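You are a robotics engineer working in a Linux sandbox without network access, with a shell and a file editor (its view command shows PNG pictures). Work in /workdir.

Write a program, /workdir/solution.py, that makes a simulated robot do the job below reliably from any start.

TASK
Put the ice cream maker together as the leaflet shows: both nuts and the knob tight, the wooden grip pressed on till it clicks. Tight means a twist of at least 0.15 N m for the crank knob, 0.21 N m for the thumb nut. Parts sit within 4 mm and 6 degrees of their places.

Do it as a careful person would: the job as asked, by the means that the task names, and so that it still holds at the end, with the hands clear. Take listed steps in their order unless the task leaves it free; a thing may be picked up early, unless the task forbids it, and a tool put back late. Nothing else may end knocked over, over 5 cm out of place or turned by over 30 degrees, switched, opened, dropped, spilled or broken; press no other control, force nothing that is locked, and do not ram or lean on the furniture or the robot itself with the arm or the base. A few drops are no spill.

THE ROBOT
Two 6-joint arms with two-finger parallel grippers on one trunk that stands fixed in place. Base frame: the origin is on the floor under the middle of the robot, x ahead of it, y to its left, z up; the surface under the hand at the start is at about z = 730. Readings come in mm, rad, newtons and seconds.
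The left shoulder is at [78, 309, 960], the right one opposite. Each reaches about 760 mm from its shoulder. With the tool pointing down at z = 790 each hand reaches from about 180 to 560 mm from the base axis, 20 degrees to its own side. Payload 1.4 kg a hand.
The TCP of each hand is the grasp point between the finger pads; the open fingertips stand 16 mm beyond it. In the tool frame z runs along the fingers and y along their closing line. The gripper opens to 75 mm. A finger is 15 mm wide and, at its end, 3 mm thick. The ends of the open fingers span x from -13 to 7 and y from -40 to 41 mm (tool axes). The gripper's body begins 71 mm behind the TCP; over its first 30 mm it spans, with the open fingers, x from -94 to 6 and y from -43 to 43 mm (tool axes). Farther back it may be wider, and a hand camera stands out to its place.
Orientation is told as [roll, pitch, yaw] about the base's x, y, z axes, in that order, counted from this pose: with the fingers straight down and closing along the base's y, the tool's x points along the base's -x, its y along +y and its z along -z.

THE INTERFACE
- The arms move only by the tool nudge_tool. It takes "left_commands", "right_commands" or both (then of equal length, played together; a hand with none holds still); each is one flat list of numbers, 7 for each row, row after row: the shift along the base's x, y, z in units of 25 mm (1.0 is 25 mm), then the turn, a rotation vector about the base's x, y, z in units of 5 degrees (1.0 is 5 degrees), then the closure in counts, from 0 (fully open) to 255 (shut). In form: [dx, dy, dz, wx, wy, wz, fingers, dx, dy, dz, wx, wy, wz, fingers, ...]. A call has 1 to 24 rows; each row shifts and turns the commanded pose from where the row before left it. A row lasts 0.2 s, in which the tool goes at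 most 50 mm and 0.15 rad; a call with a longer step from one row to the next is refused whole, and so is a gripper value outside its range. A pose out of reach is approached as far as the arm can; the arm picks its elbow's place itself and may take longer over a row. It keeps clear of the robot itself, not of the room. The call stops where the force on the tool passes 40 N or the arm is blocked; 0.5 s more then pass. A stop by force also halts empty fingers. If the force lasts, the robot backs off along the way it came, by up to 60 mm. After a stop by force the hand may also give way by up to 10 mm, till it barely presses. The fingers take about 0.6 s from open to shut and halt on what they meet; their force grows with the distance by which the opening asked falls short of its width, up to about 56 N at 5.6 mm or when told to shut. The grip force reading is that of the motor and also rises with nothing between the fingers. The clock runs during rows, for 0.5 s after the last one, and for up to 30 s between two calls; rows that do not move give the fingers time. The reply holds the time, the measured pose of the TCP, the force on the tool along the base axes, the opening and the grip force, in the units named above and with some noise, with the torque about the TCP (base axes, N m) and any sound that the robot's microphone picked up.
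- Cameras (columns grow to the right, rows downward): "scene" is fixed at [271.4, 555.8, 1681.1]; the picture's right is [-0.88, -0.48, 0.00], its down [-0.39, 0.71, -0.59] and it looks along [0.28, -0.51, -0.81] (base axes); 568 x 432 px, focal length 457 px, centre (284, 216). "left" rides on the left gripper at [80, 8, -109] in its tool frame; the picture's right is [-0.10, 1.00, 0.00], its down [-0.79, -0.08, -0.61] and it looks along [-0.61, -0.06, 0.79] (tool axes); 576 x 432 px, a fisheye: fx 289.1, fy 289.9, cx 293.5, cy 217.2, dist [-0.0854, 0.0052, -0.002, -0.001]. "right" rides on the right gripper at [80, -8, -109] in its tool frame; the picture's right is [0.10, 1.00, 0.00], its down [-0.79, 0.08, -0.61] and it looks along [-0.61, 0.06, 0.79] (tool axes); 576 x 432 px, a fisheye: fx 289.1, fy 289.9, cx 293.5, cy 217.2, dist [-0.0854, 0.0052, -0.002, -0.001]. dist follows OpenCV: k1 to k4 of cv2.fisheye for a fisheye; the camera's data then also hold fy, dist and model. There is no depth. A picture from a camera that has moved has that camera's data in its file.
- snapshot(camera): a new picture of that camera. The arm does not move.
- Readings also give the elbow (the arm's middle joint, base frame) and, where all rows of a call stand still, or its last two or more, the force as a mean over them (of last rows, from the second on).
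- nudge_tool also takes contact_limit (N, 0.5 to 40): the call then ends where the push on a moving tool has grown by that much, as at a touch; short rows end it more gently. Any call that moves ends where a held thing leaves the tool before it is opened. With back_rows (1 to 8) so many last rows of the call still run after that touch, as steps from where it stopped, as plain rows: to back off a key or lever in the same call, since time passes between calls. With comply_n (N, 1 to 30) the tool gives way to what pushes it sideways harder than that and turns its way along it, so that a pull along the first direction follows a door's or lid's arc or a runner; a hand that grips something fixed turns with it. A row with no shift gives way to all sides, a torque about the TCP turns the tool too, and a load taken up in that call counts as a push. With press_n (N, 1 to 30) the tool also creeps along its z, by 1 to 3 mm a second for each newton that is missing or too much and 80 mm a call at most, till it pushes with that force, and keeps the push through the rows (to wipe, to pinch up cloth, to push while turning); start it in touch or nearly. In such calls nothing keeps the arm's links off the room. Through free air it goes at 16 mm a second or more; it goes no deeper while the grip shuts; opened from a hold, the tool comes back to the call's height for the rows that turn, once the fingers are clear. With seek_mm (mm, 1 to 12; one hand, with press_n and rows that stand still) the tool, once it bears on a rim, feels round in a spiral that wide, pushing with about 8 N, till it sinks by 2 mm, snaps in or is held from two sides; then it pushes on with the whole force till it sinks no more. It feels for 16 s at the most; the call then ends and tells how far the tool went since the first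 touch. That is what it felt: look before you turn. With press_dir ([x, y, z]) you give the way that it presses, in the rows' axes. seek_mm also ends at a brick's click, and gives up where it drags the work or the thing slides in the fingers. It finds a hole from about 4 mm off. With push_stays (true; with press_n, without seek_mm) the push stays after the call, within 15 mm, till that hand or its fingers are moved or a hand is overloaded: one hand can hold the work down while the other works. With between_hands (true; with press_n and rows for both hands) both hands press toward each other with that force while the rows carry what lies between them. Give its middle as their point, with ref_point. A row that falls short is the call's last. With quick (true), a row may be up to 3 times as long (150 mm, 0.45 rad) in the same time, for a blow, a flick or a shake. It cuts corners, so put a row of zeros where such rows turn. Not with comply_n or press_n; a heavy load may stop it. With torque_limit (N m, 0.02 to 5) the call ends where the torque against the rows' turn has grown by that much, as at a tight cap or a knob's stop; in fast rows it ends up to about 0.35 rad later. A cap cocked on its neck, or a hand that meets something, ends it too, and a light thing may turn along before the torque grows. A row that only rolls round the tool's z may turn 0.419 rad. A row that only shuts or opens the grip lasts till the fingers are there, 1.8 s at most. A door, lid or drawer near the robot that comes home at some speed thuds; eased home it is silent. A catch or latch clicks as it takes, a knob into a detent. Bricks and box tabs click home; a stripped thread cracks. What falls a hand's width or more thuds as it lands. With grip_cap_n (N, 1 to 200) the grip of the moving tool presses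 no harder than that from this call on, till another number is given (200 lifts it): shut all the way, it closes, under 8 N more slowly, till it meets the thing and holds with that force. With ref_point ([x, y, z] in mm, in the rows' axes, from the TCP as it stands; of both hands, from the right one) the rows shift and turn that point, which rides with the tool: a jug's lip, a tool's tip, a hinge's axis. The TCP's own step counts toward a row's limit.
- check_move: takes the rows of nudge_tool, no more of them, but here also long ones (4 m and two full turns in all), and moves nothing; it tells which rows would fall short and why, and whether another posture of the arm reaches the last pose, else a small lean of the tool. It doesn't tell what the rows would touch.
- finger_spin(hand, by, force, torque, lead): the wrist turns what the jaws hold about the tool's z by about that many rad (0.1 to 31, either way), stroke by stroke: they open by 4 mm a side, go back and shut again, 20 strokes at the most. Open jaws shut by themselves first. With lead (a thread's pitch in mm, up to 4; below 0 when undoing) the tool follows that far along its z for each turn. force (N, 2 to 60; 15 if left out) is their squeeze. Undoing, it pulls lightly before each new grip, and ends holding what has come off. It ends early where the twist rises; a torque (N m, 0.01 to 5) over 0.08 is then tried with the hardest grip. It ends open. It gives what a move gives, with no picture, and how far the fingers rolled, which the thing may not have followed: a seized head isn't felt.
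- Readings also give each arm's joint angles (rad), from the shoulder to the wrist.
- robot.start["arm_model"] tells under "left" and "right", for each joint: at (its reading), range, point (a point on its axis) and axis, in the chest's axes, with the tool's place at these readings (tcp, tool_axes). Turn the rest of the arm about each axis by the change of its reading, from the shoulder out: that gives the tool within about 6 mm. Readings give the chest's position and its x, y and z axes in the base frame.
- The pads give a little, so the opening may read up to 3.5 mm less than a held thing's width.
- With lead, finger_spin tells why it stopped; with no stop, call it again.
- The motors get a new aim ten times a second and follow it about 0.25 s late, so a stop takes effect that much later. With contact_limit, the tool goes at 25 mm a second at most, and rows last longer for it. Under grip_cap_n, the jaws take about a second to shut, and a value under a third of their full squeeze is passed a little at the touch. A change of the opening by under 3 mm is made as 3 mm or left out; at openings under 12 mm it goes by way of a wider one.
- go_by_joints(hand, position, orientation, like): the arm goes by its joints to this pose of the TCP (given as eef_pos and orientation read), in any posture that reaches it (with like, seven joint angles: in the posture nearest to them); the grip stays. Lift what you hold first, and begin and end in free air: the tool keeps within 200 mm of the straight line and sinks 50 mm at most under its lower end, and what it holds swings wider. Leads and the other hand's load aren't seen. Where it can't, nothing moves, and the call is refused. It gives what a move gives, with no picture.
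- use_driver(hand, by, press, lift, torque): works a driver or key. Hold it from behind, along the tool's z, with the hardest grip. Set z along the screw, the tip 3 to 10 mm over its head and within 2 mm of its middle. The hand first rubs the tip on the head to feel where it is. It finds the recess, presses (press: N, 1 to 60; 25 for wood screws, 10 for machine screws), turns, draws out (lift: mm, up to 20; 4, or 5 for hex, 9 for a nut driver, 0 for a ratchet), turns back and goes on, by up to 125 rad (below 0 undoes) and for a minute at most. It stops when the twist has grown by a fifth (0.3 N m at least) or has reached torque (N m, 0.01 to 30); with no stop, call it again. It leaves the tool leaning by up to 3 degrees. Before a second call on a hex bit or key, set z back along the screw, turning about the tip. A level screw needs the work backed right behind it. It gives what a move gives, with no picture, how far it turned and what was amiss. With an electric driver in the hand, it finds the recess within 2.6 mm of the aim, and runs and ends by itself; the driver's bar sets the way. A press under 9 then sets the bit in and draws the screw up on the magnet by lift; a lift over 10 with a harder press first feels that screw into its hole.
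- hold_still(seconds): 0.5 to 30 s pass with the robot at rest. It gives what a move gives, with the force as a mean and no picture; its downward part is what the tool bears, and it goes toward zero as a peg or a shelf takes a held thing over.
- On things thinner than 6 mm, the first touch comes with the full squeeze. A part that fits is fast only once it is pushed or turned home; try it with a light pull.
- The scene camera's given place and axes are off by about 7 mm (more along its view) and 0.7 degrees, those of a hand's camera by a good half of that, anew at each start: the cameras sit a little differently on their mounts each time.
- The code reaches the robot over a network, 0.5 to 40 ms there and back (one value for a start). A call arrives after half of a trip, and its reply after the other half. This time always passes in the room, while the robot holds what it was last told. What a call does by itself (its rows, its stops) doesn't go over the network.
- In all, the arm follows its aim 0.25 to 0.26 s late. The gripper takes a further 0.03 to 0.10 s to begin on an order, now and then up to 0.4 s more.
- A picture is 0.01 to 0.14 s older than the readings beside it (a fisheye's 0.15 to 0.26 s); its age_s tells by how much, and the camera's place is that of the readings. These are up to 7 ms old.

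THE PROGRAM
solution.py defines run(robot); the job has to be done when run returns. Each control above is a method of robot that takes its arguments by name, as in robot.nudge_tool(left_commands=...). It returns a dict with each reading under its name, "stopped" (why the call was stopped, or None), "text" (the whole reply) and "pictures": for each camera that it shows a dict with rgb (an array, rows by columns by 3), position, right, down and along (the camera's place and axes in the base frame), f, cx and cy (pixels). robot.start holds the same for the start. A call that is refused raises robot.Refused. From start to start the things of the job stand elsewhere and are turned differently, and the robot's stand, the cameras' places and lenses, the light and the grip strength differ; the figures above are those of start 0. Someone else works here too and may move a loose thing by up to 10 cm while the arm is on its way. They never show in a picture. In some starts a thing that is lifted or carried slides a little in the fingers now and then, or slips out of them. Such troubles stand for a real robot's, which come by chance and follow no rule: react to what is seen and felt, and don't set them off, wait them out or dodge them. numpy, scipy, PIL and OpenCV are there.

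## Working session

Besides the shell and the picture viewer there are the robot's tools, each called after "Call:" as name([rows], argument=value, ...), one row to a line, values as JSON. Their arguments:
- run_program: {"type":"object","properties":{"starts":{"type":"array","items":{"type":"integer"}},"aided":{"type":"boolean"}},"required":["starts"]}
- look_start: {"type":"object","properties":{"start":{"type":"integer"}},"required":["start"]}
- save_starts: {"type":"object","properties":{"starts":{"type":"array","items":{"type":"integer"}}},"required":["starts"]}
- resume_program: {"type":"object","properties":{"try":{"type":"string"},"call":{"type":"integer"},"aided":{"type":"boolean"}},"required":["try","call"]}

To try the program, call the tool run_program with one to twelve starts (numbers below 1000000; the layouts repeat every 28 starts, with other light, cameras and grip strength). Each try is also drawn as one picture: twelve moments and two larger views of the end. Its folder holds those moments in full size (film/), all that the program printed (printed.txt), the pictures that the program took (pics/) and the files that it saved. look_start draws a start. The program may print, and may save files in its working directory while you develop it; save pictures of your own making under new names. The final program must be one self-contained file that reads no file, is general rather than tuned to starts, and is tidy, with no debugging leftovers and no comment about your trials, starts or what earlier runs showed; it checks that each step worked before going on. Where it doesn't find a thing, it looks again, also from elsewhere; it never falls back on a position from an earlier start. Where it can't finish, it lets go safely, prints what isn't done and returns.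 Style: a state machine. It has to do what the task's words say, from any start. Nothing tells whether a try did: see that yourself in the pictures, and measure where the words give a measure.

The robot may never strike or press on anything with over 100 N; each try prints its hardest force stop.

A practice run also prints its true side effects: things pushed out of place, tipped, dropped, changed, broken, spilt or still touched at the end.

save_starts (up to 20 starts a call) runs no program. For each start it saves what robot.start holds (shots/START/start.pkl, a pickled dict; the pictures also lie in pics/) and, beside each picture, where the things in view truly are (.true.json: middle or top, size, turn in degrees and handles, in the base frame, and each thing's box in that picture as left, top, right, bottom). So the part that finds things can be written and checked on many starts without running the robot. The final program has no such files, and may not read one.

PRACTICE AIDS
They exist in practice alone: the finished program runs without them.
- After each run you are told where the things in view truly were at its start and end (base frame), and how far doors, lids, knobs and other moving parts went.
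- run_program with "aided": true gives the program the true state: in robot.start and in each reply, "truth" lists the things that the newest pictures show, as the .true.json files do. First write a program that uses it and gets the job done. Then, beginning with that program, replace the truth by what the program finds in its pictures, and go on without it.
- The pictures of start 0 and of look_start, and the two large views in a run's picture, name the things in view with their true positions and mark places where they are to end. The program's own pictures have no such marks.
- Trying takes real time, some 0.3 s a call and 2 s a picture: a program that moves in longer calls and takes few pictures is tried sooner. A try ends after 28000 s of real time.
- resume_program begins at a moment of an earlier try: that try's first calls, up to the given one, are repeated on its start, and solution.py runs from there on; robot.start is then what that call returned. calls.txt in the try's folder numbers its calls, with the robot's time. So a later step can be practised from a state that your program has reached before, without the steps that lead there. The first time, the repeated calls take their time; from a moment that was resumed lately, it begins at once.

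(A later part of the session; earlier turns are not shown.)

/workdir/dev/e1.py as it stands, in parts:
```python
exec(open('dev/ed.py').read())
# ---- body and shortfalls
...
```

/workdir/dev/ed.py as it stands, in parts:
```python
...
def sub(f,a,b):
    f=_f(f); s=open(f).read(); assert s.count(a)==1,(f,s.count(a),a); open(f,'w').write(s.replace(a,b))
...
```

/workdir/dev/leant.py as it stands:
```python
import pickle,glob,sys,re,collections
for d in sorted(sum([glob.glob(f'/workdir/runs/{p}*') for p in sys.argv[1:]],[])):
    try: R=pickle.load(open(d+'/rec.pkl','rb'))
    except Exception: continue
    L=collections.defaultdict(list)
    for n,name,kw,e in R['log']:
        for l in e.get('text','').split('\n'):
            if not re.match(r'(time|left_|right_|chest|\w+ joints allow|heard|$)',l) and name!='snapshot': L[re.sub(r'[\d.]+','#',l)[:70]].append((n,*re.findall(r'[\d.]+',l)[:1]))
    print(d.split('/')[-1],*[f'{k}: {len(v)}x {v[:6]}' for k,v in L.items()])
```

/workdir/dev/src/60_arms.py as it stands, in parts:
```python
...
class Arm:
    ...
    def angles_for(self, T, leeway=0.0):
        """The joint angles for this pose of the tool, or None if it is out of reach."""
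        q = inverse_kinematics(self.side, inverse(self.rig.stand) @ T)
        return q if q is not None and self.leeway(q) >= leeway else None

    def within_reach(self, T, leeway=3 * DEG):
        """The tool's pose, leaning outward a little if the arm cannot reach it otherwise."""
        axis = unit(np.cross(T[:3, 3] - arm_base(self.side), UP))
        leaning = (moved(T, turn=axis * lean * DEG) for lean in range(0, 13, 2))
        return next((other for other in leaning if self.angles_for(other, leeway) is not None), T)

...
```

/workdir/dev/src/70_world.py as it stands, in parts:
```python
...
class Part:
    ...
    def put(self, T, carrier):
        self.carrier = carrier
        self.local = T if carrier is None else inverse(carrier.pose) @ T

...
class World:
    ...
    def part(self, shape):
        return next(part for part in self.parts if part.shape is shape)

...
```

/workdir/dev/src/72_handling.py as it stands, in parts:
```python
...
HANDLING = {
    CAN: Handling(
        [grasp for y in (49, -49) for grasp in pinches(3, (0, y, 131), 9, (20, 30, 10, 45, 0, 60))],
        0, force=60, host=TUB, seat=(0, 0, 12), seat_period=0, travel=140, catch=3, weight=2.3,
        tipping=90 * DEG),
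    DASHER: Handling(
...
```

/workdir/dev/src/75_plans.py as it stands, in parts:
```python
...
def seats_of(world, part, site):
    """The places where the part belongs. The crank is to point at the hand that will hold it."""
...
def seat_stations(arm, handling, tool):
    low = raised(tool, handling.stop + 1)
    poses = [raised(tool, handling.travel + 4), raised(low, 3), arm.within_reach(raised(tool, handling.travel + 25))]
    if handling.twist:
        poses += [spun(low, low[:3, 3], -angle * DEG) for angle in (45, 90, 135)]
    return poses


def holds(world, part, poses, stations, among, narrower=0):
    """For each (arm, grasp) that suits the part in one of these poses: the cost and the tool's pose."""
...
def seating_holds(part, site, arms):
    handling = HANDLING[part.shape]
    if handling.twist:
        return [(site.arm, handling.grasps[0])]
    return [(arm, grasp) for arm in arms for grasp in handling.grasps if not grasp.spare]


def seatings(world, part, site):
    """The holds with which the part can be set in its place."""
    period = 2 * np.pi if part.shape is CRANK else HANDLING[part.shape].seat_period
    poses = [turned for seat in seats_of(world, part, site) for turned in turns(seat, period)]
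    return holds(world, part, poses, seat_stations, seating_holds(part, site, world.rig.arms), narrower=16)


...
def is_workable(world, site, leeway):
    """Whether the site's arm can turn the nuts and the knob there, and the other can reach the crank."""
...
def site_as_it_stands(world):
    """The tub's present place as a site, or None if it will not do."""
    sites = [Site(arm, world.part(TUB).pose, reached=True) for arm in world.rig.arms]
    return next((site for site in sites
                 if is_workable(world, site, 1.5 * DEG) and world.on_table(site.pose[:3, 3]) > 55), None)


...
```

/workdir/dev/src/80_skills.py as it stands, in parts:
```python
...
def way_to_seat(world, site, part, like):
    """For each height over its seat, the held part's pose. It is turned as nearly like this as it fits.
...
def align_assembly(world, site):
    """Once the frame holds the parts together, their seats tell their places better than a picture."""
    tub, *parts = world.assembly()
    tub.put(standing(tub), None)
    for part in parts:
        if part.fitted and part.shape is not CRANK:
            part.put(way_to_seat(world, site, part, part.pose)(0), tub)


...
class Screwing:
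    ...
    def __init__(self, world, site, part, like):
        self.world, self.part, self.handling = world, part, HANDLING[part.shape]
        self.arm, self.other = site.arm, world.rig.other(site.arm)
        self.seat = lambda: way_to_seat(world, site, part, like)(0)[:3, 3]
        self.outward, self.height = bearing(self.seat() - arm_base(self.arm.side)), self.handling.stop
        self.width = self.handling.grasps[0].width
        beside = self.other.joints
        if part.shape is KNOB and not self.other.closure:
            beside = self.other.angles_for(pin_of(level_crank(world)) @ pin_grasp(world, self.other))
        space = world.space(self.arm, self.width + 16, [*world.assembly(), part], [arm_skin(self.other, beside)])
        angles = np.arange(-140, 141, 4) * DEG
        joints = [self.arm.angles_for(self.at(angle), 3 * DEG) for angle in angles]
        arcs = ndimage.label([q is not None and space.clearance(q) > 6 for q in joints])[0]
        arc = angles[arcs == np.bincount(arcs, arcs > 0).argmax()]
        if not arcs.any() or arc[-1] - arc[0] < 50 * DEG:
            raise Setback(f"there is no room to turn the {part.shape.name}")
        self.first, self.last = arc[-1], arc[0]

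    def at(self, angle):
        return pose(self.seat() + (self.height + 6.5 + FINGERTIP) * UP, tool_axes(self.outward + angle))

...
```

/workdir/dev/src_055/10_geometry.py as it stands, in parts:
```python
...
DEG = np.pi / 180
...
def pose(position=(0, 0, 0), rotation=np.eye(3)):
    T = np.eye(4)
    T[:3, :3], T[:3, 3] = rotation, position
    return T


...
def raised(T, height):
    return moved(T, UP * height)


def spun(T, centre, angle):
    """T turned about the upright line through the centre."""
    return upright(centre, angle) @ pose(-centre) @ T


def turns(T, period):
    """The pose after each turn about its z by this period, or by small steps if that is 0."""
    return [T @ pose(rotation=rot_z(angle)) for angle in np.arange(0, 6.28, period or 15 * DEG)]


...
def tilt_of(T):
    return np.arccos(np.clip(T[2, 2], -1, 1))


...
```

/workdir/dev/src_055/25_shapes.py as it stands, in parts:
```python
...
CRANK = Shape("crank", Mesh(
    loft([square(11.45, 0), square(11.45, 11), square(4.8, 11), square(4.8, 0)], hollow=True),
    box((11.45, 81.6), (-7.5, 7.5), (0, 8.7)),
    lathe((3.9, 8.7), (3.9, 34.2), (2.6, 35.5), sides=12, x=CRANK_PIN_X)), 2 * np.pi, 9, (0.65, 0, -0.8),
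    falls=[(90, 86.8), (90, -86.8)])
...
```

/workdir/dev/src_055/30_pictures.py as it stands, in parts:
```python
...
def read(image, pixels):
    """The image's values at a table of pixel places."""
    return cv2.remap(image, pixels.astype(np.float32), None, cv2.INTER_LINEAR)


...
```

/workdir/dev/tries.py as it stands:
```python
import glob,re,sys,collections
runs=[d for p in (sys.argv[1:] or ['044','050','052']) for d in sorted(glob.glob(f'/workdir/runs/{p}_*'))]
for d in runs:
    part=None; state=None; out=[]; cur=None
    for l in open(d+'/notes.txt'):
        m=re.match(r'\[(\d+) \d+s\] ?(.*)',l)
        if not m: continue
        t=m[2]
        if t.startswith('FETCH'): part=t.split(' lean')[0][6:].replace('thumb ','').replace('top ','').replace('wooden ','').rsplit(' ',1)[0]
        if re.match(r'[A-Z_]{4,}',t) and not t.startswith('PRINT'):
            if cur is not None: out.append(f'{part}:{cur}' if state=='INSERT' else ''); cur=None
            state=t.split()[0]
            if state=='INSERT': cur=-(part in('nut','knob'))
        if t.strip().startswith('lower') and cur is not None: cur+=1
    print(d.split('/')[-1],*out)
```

```bash
cd /workdir; cp -r dev/src dev/src_056; grep -n "def tilt_of" -A4 dev/src/10_geometry.py; python3 - <<'EOF'
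exec(open('dev/ed.py').read())
sub('80','''    for part in parts:
        if part.fitted and part.shape is not CRANK:
            part.put(way_to_seat(world, site, part, part.pose)(0), tub)
''','''    for part in filter(lambda part: part.fitted, parts):
        seat = way_to_seat(world, site, part, part.pose)(0)
        part.put(raised(pose(seat[:3, 3], part.pose[:3, :3]), 12 * tilt_of(part.pose))
                 if part.shape is CRANK else seat, tub)
''')
sub('80','''    """Once the frame holds the parts together, their seats tell their places better than a picture."""''',
'''    """Once the frame holds the parts together, their seats tell their places better than a picture.

    The crank keeps its droop, which lifts its hub.
    """''')
sub('75','''    low = raised(tool, handling.stop + 1)
    poses = [raised(tool, handling.travel + 4), raised(low, 3), arm.within_reach(raised(tool, handling.travel + 25))]
    if handling.twist:
        poses += [spun(low, low[:3, 3], -angle * DEG) for angle in (45, 90, 135)]
    return poses
''','''    return [raised(tool, handling.travel + 4), raised(tool, handling.stop + 4),
            arm.within_reach(raised(tool, handling.travel + 25))]
''')
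sub('75','''    """The holds with which the part can be set in its place."""
    period = 2 * np.pi if part.shape is CRANK else HANDLING[part.shape].seat_period
    poses = [turned for seat in seats_of(world, part, site) for turned in turns(seat, period)]
    return holds(world, part, poses, seat_stations, seating_holds(part, site, world.rig.arms), narrower=16)
''','''    """The holds with which the part can be set in its place. The site itself is chosen to suit the threaded parts."""
    handling, seats = HANDLING[part.shape], seats_of(world, part, site)
    among = seating_holds(part, site, world.rig.arms)
    if handling.twist:
        return {(arm, grasp): (0, seats[0] @ grasp.tool) for arm, grasp in among}
    period = 2 * np.pi if part.shape is CRANK else handling.seat_period
    poses = [turned for seat in seats for turned in turns(seat, period)]
    return holds(world, part, poses, seat_stations, among, narrower=16)
''')
sub('80','self.arm.angles_for(self.at(angle), 3 * DEG) for angle in angles','self.arm.angles_for(self.at(angle), 1.5 * DEG) for angle in angles')
sub('75','is_workable(world, site, 1.5 * DEG)','is_workable(world, site, 2.5 * DEG)')
EOF
bash dev/b.sh; cat dev/p1.py; cat dev/q6.py; grep -n "JOINT_LOW\b.*=\|JOINT_HIGH.*=" dev/src/10*
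```

```text
142:def tilt_of(T):
143-    return np.arccos(np.clip(T[2, 2], -1, 1))
144-
145-
146-def apart(a, b):
2770 solution.py
"""offline dry run of the planner on surveyed worlds"""
exec(open('/workdir/dev/lib.py').read())
ORDER=(CAN,DASHER,LID,FRAME,NUT,NUT,BUSHING,CRANK,KNOB,GRIP)
def lean(T): return round((180-tilt_of(T)/DEG)*(-1 if T[2,0]>0.1 else 1))
def dry(w,out):
    tub=w.part(TUB); site=site_as_it_stands(w) or choose_site(w); first=topview(w,[(TUB,site.pose)],0.3)
    def do(t):
        out.append(f'({t.part.shape.name[-4:].strip()} {t.arm.name[0]}{lean(t.pick)})'); t.part.put(settled(t.part.shape,t.end),None)
    out.append(f'{site.arm.name[0]}{site.pose[:2,3].round().astype(int)}')
    for k in range(14):
        if site_as_it_stands(w): break
        t=plan_bringing_tub(w,site)
        if not t: raise Setback('tub')
        do(t)
    else: raise Setback('loop')
    site=site_as_it_stands(w); second=topview(w,[],0.3)
    for s in ORDER:
        p=[p for p in w.parts if p.shape is s and not p.fitted][0]
        for k in range(6):
            t=plan_fitting(w,site,p)
            if not t: raise Setback(s.name)
            if t.seats: break
            do(t)
        else: raise Setback('loop')
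        p.put(t.end,tub); p.fitted=True; out.append(f'{t.arm.name[0]}{lean(t.drop)}')
    return first,second
ims=[]
for s in sys.argv[1:]:
    w=world_at(srun(s),65); t0=time.time(); out=[]
    try: ims+=dry(w,out)
    except Setback as e: out+=['FAIL',str(e)]; ims+=[topview(w,[],0.3)]*2
    print(s,'%.0fs'%(time.time()-t0),*out,flush=True)
show(ims,4)
exec(open('dev/lib.py').read())
def at_knob(run):
    L=open(f'runs/{run}/notes.txt').read().split('\n')
    ns=[int(l[1:].split()[0]) for i,l in enumerate(L) if l.endswith('INSERT') and 'knob' in [x for x in L[:i] if 'FETCH' in x][-1]]
    if not ns: return None
    w=world_at(run,ns[0]); S=pickle.load(open(f'runs/{run}/state_{ns[0]}.pkl','rb'))
    return w,Site(w.rig.arms[S['site'][0]=='right'],*S['site'][1:])
if __name__=='__main__':
  for run in sys.argv[1:]:
    r=at_knob(run.split('/')[-1])
    if not r: continue
    w,site=r; arm=w.rig.other(site.arm); crank=w.part(CRANK); g=pin_grasp(w,arm); k=[i for i,G in enumerate(PIN_GRASPS) if G.tool is g][0]
    s=Screwing(w,site,w.part(KNOB),w.part(KNOB).pose); out=[(s.first-s.last)/DEG]
    for nut in [p for p in w.parts if p.shape is NUT]:
        s=Screwing(w.without([crank]),site,nut,nut.pose); out.append((s.first-s.last)/DEG)
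    print(run,'crank off by %.0f'%(wrap(yaw_of(crank.pose)-bearing(arm_base(arm.side)-crank.pose[:3,3]))/DEG),f"{-60+k//2*10}{'ab'[k%2]}",np.round(out),flush=True)
161:JOINT_LOW = vec(-2.583, -1.536, 0.035, -1.536, 0.035, -2.059)
162:JOINT_HIGH = vec(3.019, 2.059, 2.62, 1.536, 3.107, 2.059)
```

```bash
cd /workdir; (python3 dev/p1.py $(seq 0 13) > /tmp/p1a.txt 2>&1 &) ; python3 dev/p1.py $(seq 14 27) > /tmp/p1b.txt 2>&1; sleep 20; cat /tmp/p1a.txt /tmp/p1b.txt; python3 dev/q6.py runs/056*
```

```text
0 7s l[389 277] (can l20) (lid l20) (tub l60) l20 l75 l40 (rame r40) l20 l0 (nut r30) l0 l10 (rank r10) l10 (knob r0) l0 r87
1 4s l[387 229] l20 l60 l40 l40 (nut l30) l0 l0 l40 l20 (knob r0) l0 r87
2 7s l[393 229] (can l20) (lid l30) (tub l4) l20 l30 l40 (rame r20) l40 (nut r0) l0 l0 l20 (rank r27) l0 l0 r87
3 9s l[367 257] (can l20) (lid l20) (rank r10) (tub l30) l20 l45 l40 (rame r40) l20 (nut r30) l0 l0 l10 l10 l0 (grip r20) r87
4 10s l[325 159] (can l20) (sher l30) (lid l20) (tub l4) l20 l30 l40 r30 (nut r0) l0 (nut r0) l0 r30 (rank l20) l0 (knob r-33) l0 r-62
5 7s l[393 229] (can l20) (sher l30) (tub l4) l20 l30 l40 (rame r10) l40 (nut r0) l0 (nut r0) l0 l10 l20 l0 r-77
6 7s l[343 150] (can l20) (knob l0) (tub l4) l20 l30 l40 l20 (nut r0) l0 l0 r30 l20 l0 r-77
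7 7s l[361 166] (can l20) (hing l10) (tub l16) l20 l30 l40 r40 l0 (nut r0) l0 l10 (rank r40) l10 (knob r0) l0 r87
8 9s l[351 145] (can l20) (lid l20) (tub l4) l20 l30 l40 r30 (nut r0) l0 (nut r0) l0 l10 (rank r20) l20 l0 r-77
9 9s l[324 244] (can r20) (rame r20) (hing l10) (rank l10) (tub l16) l20 l30 l40 l20 (nut r0) l0 (nut r0) l0 l10 l10 l0 r77
10 6s l[383 231] (can l20) (tub l4) l20 l30 l40 l40 (nut r10) l0 (nut r30) l0 l10 l0 (knob r0) l0 r87
11 7s l[361 191] (can l20) (tub l30) l20 l30 l40 (rame r20) r40 (nut r20) l0 l0 r40 l27 (knob r0) l0 l-77
12 6s l[379 184] (can l20) (lid l20) (rank l10) (tub l45) l20 l30 l40 r40 l0 (nut r0) l0 r40 l10 (knob r0) l0 r87
13 8s l[360 140] (can l20) (nut l0) (tub l15) l20 l30 l40 r30 l0 (nut r40) l0 l20 (rank r20) l20 (knob r30) l0 r87
14 15s r[ 360 -140] (nut r0) (nut r0) (hing r30) (rank l40) (knob r-33) (grip r0) (tub r4) r60 l75 l40 r20 r0 r0 r20 (rank l20) r20 (knob r30) r0 r77
15 7s l[397 253] (can l20) (knob l0) (tub l4) l20 l30 l40 l40 (nut r0) l0 l0 l30 l10 l0 (grip r30) r87
16 9s l[351 145] (can l20) (sher l30) (lid l20) (hing l10) (tub l30) l20 l30 l40 r30 (nut l30) l0 l0 l10 (rank r0) l0 l0 r87
17 7s l[324 244] (can l20) (sher l30) (lid l20) (nut l0) (tub l45) l20 l30 l40 l20 (nut r0) l0 l0 l40 (rank r40) l0 l0 r97
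18 8s l[343 150] (nut l0) (rank l10) (tub l16) l20 l45 l40 r30 l0 (nut r0) l0 l10 l10 (knob r20) l0 r87
19 7s l[377 209] (lid l20) (nut l-20) (nut l0) (tub l4) l20 l30 l40 (rame r30) l20 l0 l0 (hing r10) l10 l10 l0 r87
20 6s l[325 159] (can l20) (lid l20) (tub l4) l20 l30 l40 r30 (nut r0) l0 (nut l30) l0 r30 l0 l0 r87
21 9s l[360 140] (can l20) (hing l40) (tub l4) l20 l30 l40 r30 (nut r0) l0 (nut r0) l0 l10 (rank r20) l10 (knob r0) l0 r-47
22 8s l[377 209] (sher l30) (tub l45) l20 l30 l40 (rame r40) l20 (nut r0) l0 (nut r0) l0 l30 l10 l0 l-62
23 6s l[377 255] (can r20) (sher l30) (tub l15) l20 l30 l40 (rame r20) l20 (nut r0) l0 l0 l30 l10 l0 r87
24 8s l[360 140] (can l20) (lid l20) (tub l4) l20 l30 l40 r30 (nut r0) l0 (nut r0) l0 l20 (rank r0) l0 l0 r-62
25 6s l[334 178] (can l20) (lid l20) (tub l15) l20 l30 l40 r40 l0 l0 r40 (rank r20) l10 l0 r87
26 7s l[360 140] (can l20) (tub l30) l20 l30 l40 r30 (nut r20) l0 l0 r30 (rank r10) l10 (knob r0) l0 r87
27 7s l[387 206] (can l21) (tub l30) l20 l60 l40 (rame r40) l20 (nut r20) l0 l0 l30 (rank l40) l10 (knob r10) l0 r-62
runs/056_start41 crank off by 38 0a [240. 240. 240.]
runs/056_start43 crank off by -21 0a [244. 244. 244.]
runs/056_start44 crank off by -8 -30b [184. 244. 244.]
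runs/056_start45 crank off by 30 0a [244. 244. 244.]
runs/056_start46 crank off by 17 20a [196. 240. 244.]
runs/056_start47 crank off by -29 0a [244. 240. 244.]
runs/056_start48 crank off by 22 20a [192. 244. 244.]
```

Call:
run_program(starts=[68,56,58,60,61,62,64,66], aided=true)

```text
start 68: the program ran to its end; ended at 1739 s after 1069 calls; force stops 0; side effects: none; picture: runs/057_start68/film.png
truly, at the start (base frame, mm): wooden tub middle [675.0, 102.0, 830.0], turned 34.0 degrees; cream can middle [421.0, 232.0, 802.0], turned 102.0 degrees; dasher middle [562.0, 339.0, 842.0], turned -173.0 degrees; can lid middle [401.0, 371.0, 744.0], turned -82.0 degrees; top frame middle [637.0, -252.0, 744.0], turned -99.0 degrees; white bushing middle [448.0, -280.0, 734.0], turned 124.0 degrees; crank middle [389.0, -18.0, 748.0], turned -56.0 degrees; thumb nut middle [445.0, -419.0, 737.0], turned -70.0 degrees; thumb nut middle [392.0, -99.0, 737.0], turned 117.0 degrees; crank knob middle [534.0, -371.0, 739.0], turned 143.0 degrees; wooden grip middle [491.0, -182.0, 742.0], turned -122.0 degrees
truly, at the end (base frame, mm): wooden tub middle [385.0, 192.0, 830.0], turned 70.0 degrees; cream can middle [384.0, 193.0, 814.0], turned 76.0 degrees; can lid middle [384.0, 192.0, 893.0], turned 151.0 degrees; top frame middle [384.0, 192.0, 925.0], turned -110.0 degrees; white bushing middle [384.0, 193.0, 943.0], turned 145.0 degrees; crank middle [368.0, 162.0, 966.0], turned -118.0 degrees; thumb nut middle [421.0, 294.0, 928.0], turned 23.0 degrees; thumb nut middle [348.0, 91.0, 928.0], turned 144.0 degrees; crank knob middle [384.0, 193.0, 970.0], turned -73.0 degrees; wooden grip middle [351.0, 129.0, 985.0], turned -107.0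 degrees
calls 1069 wall 4035 cpu 106 fitted 10

start 56: the program ran to its end; ended at 1904 s after 1167 calls; force stops 0; side effects: none; picture: runs/057_start56/film.png
truly, at the start (base frame, mm): wooden tub middle [705.0, 93.0, 830.0], turned -177.0 degrees; cream can middle [479.0, 166.0, 802.0], turned -29.0 degrees; dasher middle [763.0, 300.0, 842.0], turned 144.0 degrees; can lid middle [457.0, 338.0, 744.0], turned 45.0 degrees; top frame middle [622.0, -325.0, 744.0], turned -126.0 degrees; white bushing middle [374.0, 75.0, 734.0], turned -45.0 degrees; crank middle [443.0, -212.0, 748.0], turned -79.0 degrees; thumb nut middle [441.0, 50.0, 737.0], turned 52.0 degrees; thumb nut middle [503.0, -407.0, 737.0], turned 172.0 degrees; crank knob middle [339.0, -199.0, 739.0], turned -111.0 degrees; wooden grip middle [462.0, -54.0, 742.0], turned 128.0 degrees
truly, at the end (base frame, mm): wooden tub middle [392.0, 281.0, 830.0], turned -94.0 degrees; cream can middle [391.0, 281.0, 814.0], turned -21.0 degrees; can lid middle [391.0, 281.0, 893.0], turned 54.0 degrees; top frame middle [392.0, 282.0, 925.0], turned -94.0 degrees; white bushing middle [391.0, 281.0, 943.0], turned -19.0 degrees; crank middle [380.0, 248.0, 966.0], turned -109.0 degrees; thumb nut middle [401.0, 389.0, 928.0], turned -162.0 degrees; thumb nut middle [384.0, 173.0, 928.0], turned -54.0 degrees; crank knob middle [392.0, 281.0, 970.0], turned -5.0 degrees; wooden grip middle [368.0, 213.0, 985.0], turned -105.0 degrees
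truly, parts that move: radio volume knob turns from 0 (shut) to 270 (open) degrees: 0 at the start, 0 to 0 on the way, 0 at the end; radio tuning knob turns from 0 (shut) to 270 (open) degrees: 0 at the start, 0 to 0 on the way, 0 at the end
calls 1167 wall 4330 cpu 122 fitted 10 Setback: the can is not where it was. lost can (array([448., 223., 800.]), 0) true ([452.0, 226.0, 802.0], 0) ([457.0, 338.0, 744.0], 0) lost can (array([448., 223., 802.]), 0) true ([452.0, 226.0, 802.0], 0) ([457.0, 338.0, 744.0], 0)

start 58: the program ran to its end; ended at 1789 s after 1062 calls; force stops 0; side effects: none; picture: runs/057_start58/film.png
truly, at the start (base frame, mm): wooden tub middle [537.0, 237.0, 830.0], turned 100.0 degrees; cream can middle [319.0, 215.0, 802.0], turned -81.0 degrees; dasher middle [551.0, 471.0, 842.0], turned 153.0 degrees; can lid middle [316.0, 394.0, 744.0], turned -65.0 degrees; top frame middle [535.0, -184.0, 744.0], turned -96.0 degrees; white bushing middle [557.0, 38.0, 734.0], turned -13.0 degrees; crank middle [617.0, -175.0, 748.0], turned 62.0 degrees; thumb nut middle [306.0, 48.0, 737.0], turned -93.0 degrees; thumb nut middle [321.0, -227.0, 737.0], turned -152.0 degrees; crank knob middle [362.0, 8.0, 739.0], turned -100.0 degrees; wooden grip middle [439.0, -49.0, 742.0], turned 104.0 degrees
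truly, at the end (base frame, mm): wooden tub middle [410.0, 215.0, 830.0], turned 78.0 degrees; cream can middle [409.0, 215.0, 814.0], turned -57.0 degrees; can lid middle [410.0, 215.0, 893.0], turned 150.0 degrees; top frame middle [410.0, 216.0, 925.0], turned -102.0 degrees; white bushing middle [410.0, 215.0, 943.0], turned 9.0 degrees; crank middle [378.0, 201.0, 966.0], turned -155.0 degrees; thumb nut middle [387.0, 110.0, 928.0], turned 31.0 degrees; thumb nut middle [433.0, 321.0, 928.0], turned 27.0 degrees; crank knob middle [410.0, 215.0, 970.0], turned 35.0 degrees; wooden grip middle [344.0, 185.0, 985.0], turned -164.0 degrees
calls 1062 wall 4126 cpu 112 fitted 10 Setback: the fingers do not get to the top frame.

start 60: the program ran to its end; ended at 2449 s after 1517 calls; force stops 0; side effects: none; picture: runs/057_start60/film.png
truly, at the start (base frame, mm): wooden tub middle [547.0, 87.0, 830.0], turned 9.0 degrees; cream can middle [245.0, 162.0, 802.0], turned -22.0 degrees; dasher middle [489.0, 288.0, 842.0], turned 128.0 degrees; can lid middle [317.0, 10.0, 744.0], turned 112.0 degrees; top frame middle [378.0, -248.0, 744.0], turned -83.0 degrees; white bushing middle [529.0, -261.0, 734.0], turned -84.0 degrees; crank middle [297.0, -139.0, 748.0], turned -80.0 degrees; thumb nut middle [262.0, -275.0, 737.0], turned 138.0 degrees; thumb nut middle [331.0, -416.0, 737.0], turned 91.0 degrees; crank knob middle [209.0, -265.0, 739.0], turned -35.0 degrees; wooden grip middle [413.0, -524.0, 742.0], turned -32.0 degrees; leaflet middle [720.0, -297.0, 863.0], turned -96.0 degrees
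truly, at the end (base frame, mm): wooden tub middle [334.0, 161.0, 830.0], turned 62.0 degrees; cream can middle [335.0, 162.0, 814.0], turned -6.0 degrees; can lid middle [334.0, 162.0, 893.0], turned 127.0 degrees; top frame middle [334.0, 162.0, 925.0], turned -118.0 degrees; white bushing middle [335.0, 162.0, 943.0], turned -28.0 degrees; crank middle [300.0, 158.0, 966.0], turned -175.0 degrees; thumb nut middle [283.0, 66.0, 928.0], turned 153.0 degrees; thumb nut middle [386.0, 256.0, 928.0], turned -114.0 degrees; crank knob middle [335.0, 162.0, 970.0], turned 118.0 degrees; wooden grip middle [263.0, 155.0, 985.0], turned -24.0 degrees
calls 1517 wall 6154 cpu 150 fitted 10 Setback: the wooden grip does not go home.

start 61: the program ran to its end; ended at 1178 s after 760 calls; force stops 0; side effects: none; picture: runs/057_start61/film.png
truly, at the start (base frame, mm): wooden tub middle [529.0, 177.0, 830.0], turned 107.0 degrees; cream can middle [310.0, 203.0, 802.0], turned 17.0 degrees; dasher middle [428.0, 406.0, 842.0], turned -169.0 degrees; can lid middle [283.0, 436.0, 744.0], turned -74.0 degrees; top frame middle [434.0, -390.0, 744.0], turned 171.0 degrees; white bushing middle [259.0, 84.0, 734.0], turned 89.0 degrees; crank middle [325.0, -195.0, 748.0], turned -119.0 degrees; thumb nut middle [518.0, -72.0, 737.0], turned 43.0 degrees; thumb nut middle [465.0, -319.0, 737.0], turned -6.0 degrees; crank knob middle [367.0, -14.0, 739.0], turned -49.0 degrees; wooden grip middle [304.0, -290.0, 742.0], turned -30.0 degrees
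truly, at the end (base frame, mm): wooden tub middle [415.0, 199.0, 830.0], turned 76.0 degrees; cream can middle [416.0, 199.0, 814.0], turned 3.0 degrees; dasher middle [416.0, 199.0, 858.0], turned 167.0 degrees; can lid middle [415.0, 199.0, 893.0], turned -37.0 degrees; top frame middle [415.0, 198.0, 925.0], turned 77.0 degrees; white bushing middle [259.0, 84.0, 734.0], turned 89.0 degrees; crank middle [325.0, -195.0, 748.0], turned -119.0 degrees; thumb nut middle [307.0, 171.0, 737.0], turned -22.0 degrees; thumb nut middle [389.0, 95.0, 928.0], turned 172.0 degrees; crank knob middle [367.0, -14.0, 739.0], turned -49.0 degrees; wooden grip middle [304.0, -290.0, 742.0], turned -30.0 degrees
calls 760 wall 2094 cpu 135 fitted 5 Setback: no way is found to go on. Setback: no way is found to go on. Setback: no way is found to go on. Setback: no way is found to go on. Not done: thumb nut, bushing, crank, knob, wooden grip

start 62: the program ran to its end; ended at 2048 s after 1271 calls; force stops 0; side effects: none; picture: runs/057_start62/film.png
truly, at the start (base frame, mm): wooden tub middle [531.0, 171.0, 830.0], turned 89.0 degrees; cream can middle [347.0, 187.0, 802.0], turned -61.0 degrees; dasher middle [419.0, 382.0, 842.0], turned 6.0 degrees; can lid middle [349.0, 594.0, 744.0], turned 87.0 degrees; top frame middle [465.0, -81.0, 744.0], turned 163.0 degrees; white bushing middle [422.0, -246.0, 734.0], turned -169.0 degrees; crank middle [318.0, -208.0, 748.0], turned -85.0 degrees; thumb nut middle [434.0, -338.0, 737.0], turned 165.0 degrees; thumb nut middle [264.0, -27.0, 737.0], turned 123.0 degrees; crank knob middle [323.0, 79.0, 739.0], turned -39.0 degrees; wooden grip middle [491.0, -249.0, 742.0], turned 45.0 degrees
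truly, at the end (base frame, mm): wooden tub middle [354.0, 147.0, 830.0], turned 64.0 degrees; cream can middle [354.0, 146.0, 814.0], turned -73.0 degrees; can lid middle [355.0, 146.0, 893.0], turned 25.0 degrees; top frame middle [355.0, 146.0, 925.0], turned -116.0 degrees; white bushing middle [355.0, 146.0, 943.0], turned -129.0 degrees; crank middle [336.0, 117.0, 966.0], turned -122.0 degrees; thumb nut middle [307.0, 50.0, 928.0], turned -105.0 degrees; thumb nut middle [402.0, 244.0, 928.0], turned -82.0 degrees; crank knob middle [355.0, 146.0, 970.0], turned -76.0 degrees; wooden grip middle [316.0, 85.0, 985.0], turned -62.0 degrees
calls 1271 wall 4630 cpu 147 fitted 10 Setback: the thumb nut is not where it was. lost thumb nut (array([345., -35., 739.]), 0) true ([349.0, -39.0, 737.0], 0) ([404.0, 244.0, 928.0], 0) lost thumb nut (array([346., -37., 740.]), 0) true ([349.0, -39.0, 737.0], 0) ([404.0, 244.0, 928.0], 0) lost knob (array([312., 442., 742.]), 90) true ([326.0, 437.0, 787.0], 90) ([317.0, 438.0, 742.0], 90) lost knob (array([315., 440., 740.]), 0) true ([323.0, 435.0, 783.0], 16) ([319.0, 435.0, 739.0], 0)

start 64: the program ran to its end; ended at 1784 s after 1079 calls; force stops 0; side effects: none; picture: runs/057_start64/film.png
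truly, at the start (base frame, mm): wooden tub middle [566.0, 175.0, 830.0], turned 120.0 degrees; cream can middle [332.0, 144.0, 802.0], turned 136.0 degrees; dasher middle [558.0, 486.0, 842.0], turned -38.0 degrees; can lid middle [308.0, 324.0, 744.0], turned 113.0 degrees; top frame middle [414.0, -377.0, 744.0], turned -180.0 degrees; white bushing middle [299.0, -120.0, 734.0], turned -14.0 degrees; crank middle [527.0, -141.0, 748.0], turned 86.0 degrees; thumb nut middle [273.0, -247.0, 737.0], turned -151.0 degrees; thumb nut middle [475.0, -61.0, 737.0], turned 85.0 degrees; crank knob middle [266.0, -68.0, 739.0], turned 66.0 degrees; wooden grip middle [360.0, -316.0, 742.0], turned -2.0 degrees
truly, at the end (base frame, mm): wooden tub middle [356.0, 145.0, 830.0], turned 63.0 degrees; cream can middle [356.0, 145.0, 814.0], turned 140.0 degrees; can lid middle [357.0, 146.0, 893.0], turned -2.0 degrees; top frame middle [357.0, 146.0, 925.0], turned -116.0 degrees; white bushing middle [356.0, 145.0, 943.0], turned 19.0 degrees; crank middle [355.0, 111.0, 966.0], turned -93.0 degrees; thumb nut middle [404.0, 242.0, 928.0], turned -77.0 degrees; thumb nut middle [308.0, 48.0, 928.0], turned 136.0 degrees; crank knob middle [356.0, 146.0, 970.0], turned -159.0 degrees; wooden grip middle [353.0, 74.0, 985.0], turned -82.0 degrees
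calls 1079 wall 4387 cpu 114 fitted 10 Setback: the right arm did not get through (out of reach).

start 66: the program ran to its end; ended at 1846 s after 1104 calls; force stops 0; side effects: none; picture: runs/057_start66/film.png
truly, at the start (base frame, mm): wooden tub middle [547.0, 207.0, 830.0], turned -83.0 degrees; cream can middle [353.0, 247.0, 802.0], turned -122.0 degrees; dasher middle [494.0, 451.0, 842.0], turned -103.0 degrees; can lid middle [300.0, 462.0, 744.0], turned -176.0 degrees; top frame middle [417.0, -206.0, 744.0], turned -79.0 degrees; white bushing middle [281.0, 10.0, 734.0], turned -147.0 degrees; crank middle [359.0, 11.0, 748.0], turned -62.0 degrees; thumb nut middle [560.0, -7.0, 737.0], turned 140.0 degrees; thumb nut middle [505.0, -180.0, 737.0], turned 24.0 degrees; crank knob middle [275.0, -307.0, 739.0], turned 31.0 degrees; wooden grip middle [288.0, -119.0, 742.0], turned -24.0 degrees
truly, at the end (base frame, mm): wooden tub middle [375.0, 221.0, 830.0], turned -105.0 degrees; cream can middle [375.0, 222.0, 814.0], turned -154.0 degrees; can lid middle [375.0, 221.0, 893.0], turned -176.0 degrees; top frame middle [375.0, 222.0, 925.0], turned -105.0 degrees; white bushing middle [376.0, 222.0, 943.0], turned -103.0 degrees; crank middle [348.0, 201.0, 966.0], turned -143.0 degrees; thumb nut middle [348.0, 116.0, 928.0], turned -131.0 degrees; thumb nut middle [403.0, 325.0, 928.0], turned 157.0 degrees; crank knob middle [376.0, 222.0, 970.0], turned -149.0 degrees; wooden grip middle [318.0, 178.0, 985.0], turned -145.0 degrees
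calls 1104 wall 4266 cpu 133 fitted 10 Setback: the crank is not where it was. lost crank (array([368., -75., 750.]), 0) true ([380.0, -68.0, 748.0], 0) ([275.0, -307.0, 739.0], 0) lost crank (array([369., -73., 747.]), 0) true ([380.0, -68.0, 748.0], 0) ([275.0, -307.0, 739.0], 0)
```

```bash
cd /workdir; python3 dev/tries.py 057; python3 dev/leant.py 057 | head -30; python3 dev/m.py 057_start61 -s | tail -30; ls runs/057_start61 | head -60 | tr '\n' ' '
```

```text
057_start56 can:1 dasher:1 lid:1 frame:1 nut:1 nut:1 bushing:1 crank:1 knob:2 grip:1
057_start58 can:1 dasher:1 lid:1 frame:1 nut:1 nut:3 bushing:1 crank:1 knob:1 grip:1
057_start60 can:1 dasher:1 lid:1 frame:1 nut:1 nut:1 bushing:1 crank:1 knob:1 grip:24 grip:19
057_start61 can:1 dasher:1 lid:1 frame:1 nut:-1 nut:3
057_start62 can:1 dasher:1 lid:1 frame:1 nut:1 nut:2 bushing:1 crank:1 knob:1 grip:1
057_start64 can:1 dasher:1 lid:1 frame:2 nut:1 nut:1 bushing:1 crank:1 knob:1 grip:2
057_start66 can:1 dasher:1 lid:1 frame:1 nut:2 nut:1 bushing:1 crank:1 knob:1 grip:3
057_start68 can:1 dasher:1 lid:1 frame:1 nut:1 nut:1 bushing:1 crank:1 knob:1 grip:1
057_start56 stopped in row # (left hand): the torque grew by the amount asked; the: 3x [(604, '10'), (790, '11'), (1082, '11')]
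057_start58 stopped in row # (left hand): the torque grew by the amount asked; the: 3x [(520, '11'), (720, '11'), (982, '12')]
057_start60 stopped in row # (left hand): the torque grew by the amount asked; the: 3x [(503, '12'), (694, '8'), (993, '22')]
057_start61 stopped in row # (left hand): the held thing left the tool; the comman: 1x [(455, '16')] stopped in row # (left hand): the torque grew by the amount asked; the: 1x [(714, '12')]
057_start62 stopped in row # (left hand): the held thing left the tool; the comman: 1x [(105, '1')] stopped in row # (left hand): the torque grew by the amount asked; the: 3x [(529, '8'), (826, '10'), (1182, '12')]
057_start64 stopped in row # (left hand): the torque grew by the amount asked; the: 4x [(509, '10'), (703, '12'), (953, '8'), (983, '6')] right hand out of reach, approached as far as the arm can: row # (row : 2x [(1048, '1'), (1049, '3')]
057_start66 stopped in row # (left hand): the torque grew by the amount asked; the: 3x [(476, '11'), (660, '9'), (1009, '8')]
057_start68 stopped in row # (left hand): the torque grew by the amount asked; the: 3x [(507, '7'), (693, '9'), (976, '6')]
530 FETCH nut right lean 0 [478. -292.] -> [260 -40]
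557 FETCH nut left lean 0 [260 -42.] -> [373. 120]
735 truth nut [-53.3 98. 0] yaw -98.00 tilt 180
735 truth nut [-107.2 0.1 191.] yaw 96.00 tilt 0
735 at plan:2537 begin:2541
735 PRINT Setback: no way is found to go on.
737 at plan:2537 begin:2541
737 PRINT Setback: no way is found to go on.
739 at plan:2537 begin:2541
739 PRINT Setback: no way is found to go on.
741 at plan:2537 begin:2541
741 PRINT Setback: no way is found to go on.
743 at plan:2537 begin:2541
743 PRINT Setback: no way is found to go on.
745 at plan:2537 begin:2541
745 PRINT Setback: no way is found to go on.
747 at plan:2537 begin:2541
747 PRINT Setback: no way is found to go on.
749 at plan:2537 begin:2541
749 PRINT Setback: no way is found to go on.
751 at plan:2537 begin:2541
751 PRINT Setback: no way is found to go on.
753 at plan:2537 begin:2541
753 PRINT Setback: no way is found to go on.
755 at plan:2537 begin:2541
755 PRINT Setback: no way is found to go on.
757 at plan:2537 begin:2541
757 PRINT Setback: no way is found to go on.
757 FINISH
760 PRINT Not done: nut, bushing, crank, knob, wooden grip
calls.txt film film.png notes.txt pics printed.txt rec.pkl solution.py state_101.pkl state_116.pkl state_141.pkl state_153.pkl state_190.pkl state_193.pkl state_203.pkl state_236.pkl state_239.pkl state_250.pkl state_276.pkl state_279.pkl state_280.pkl state_284.pkl state_286.pkl state_349.pkl state_361.pkl state_376.pkl state_377.pkl state_388.pkl state_410.pkl state_413.pkl state_414.pkl state_426.pkl state_441.pkl state_442.pkl state_454.pkl state_455.pkl state_461.pkl state_523.pkl state_530.pkl state_541.pkl state_556.pkl state_557.pkl state_568.pkl state_618.pkl state_63.pkl state_64.pkl state_732.pkl state_735.pkl state_737.pkl state_739.pkl state_74.pkl state_741.pkl state_743.pkl state_745.pkl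 state_747.pkl state_749.pkl state_751.pkl state_753.pkl state_755.pkl state_757.pkl 
```

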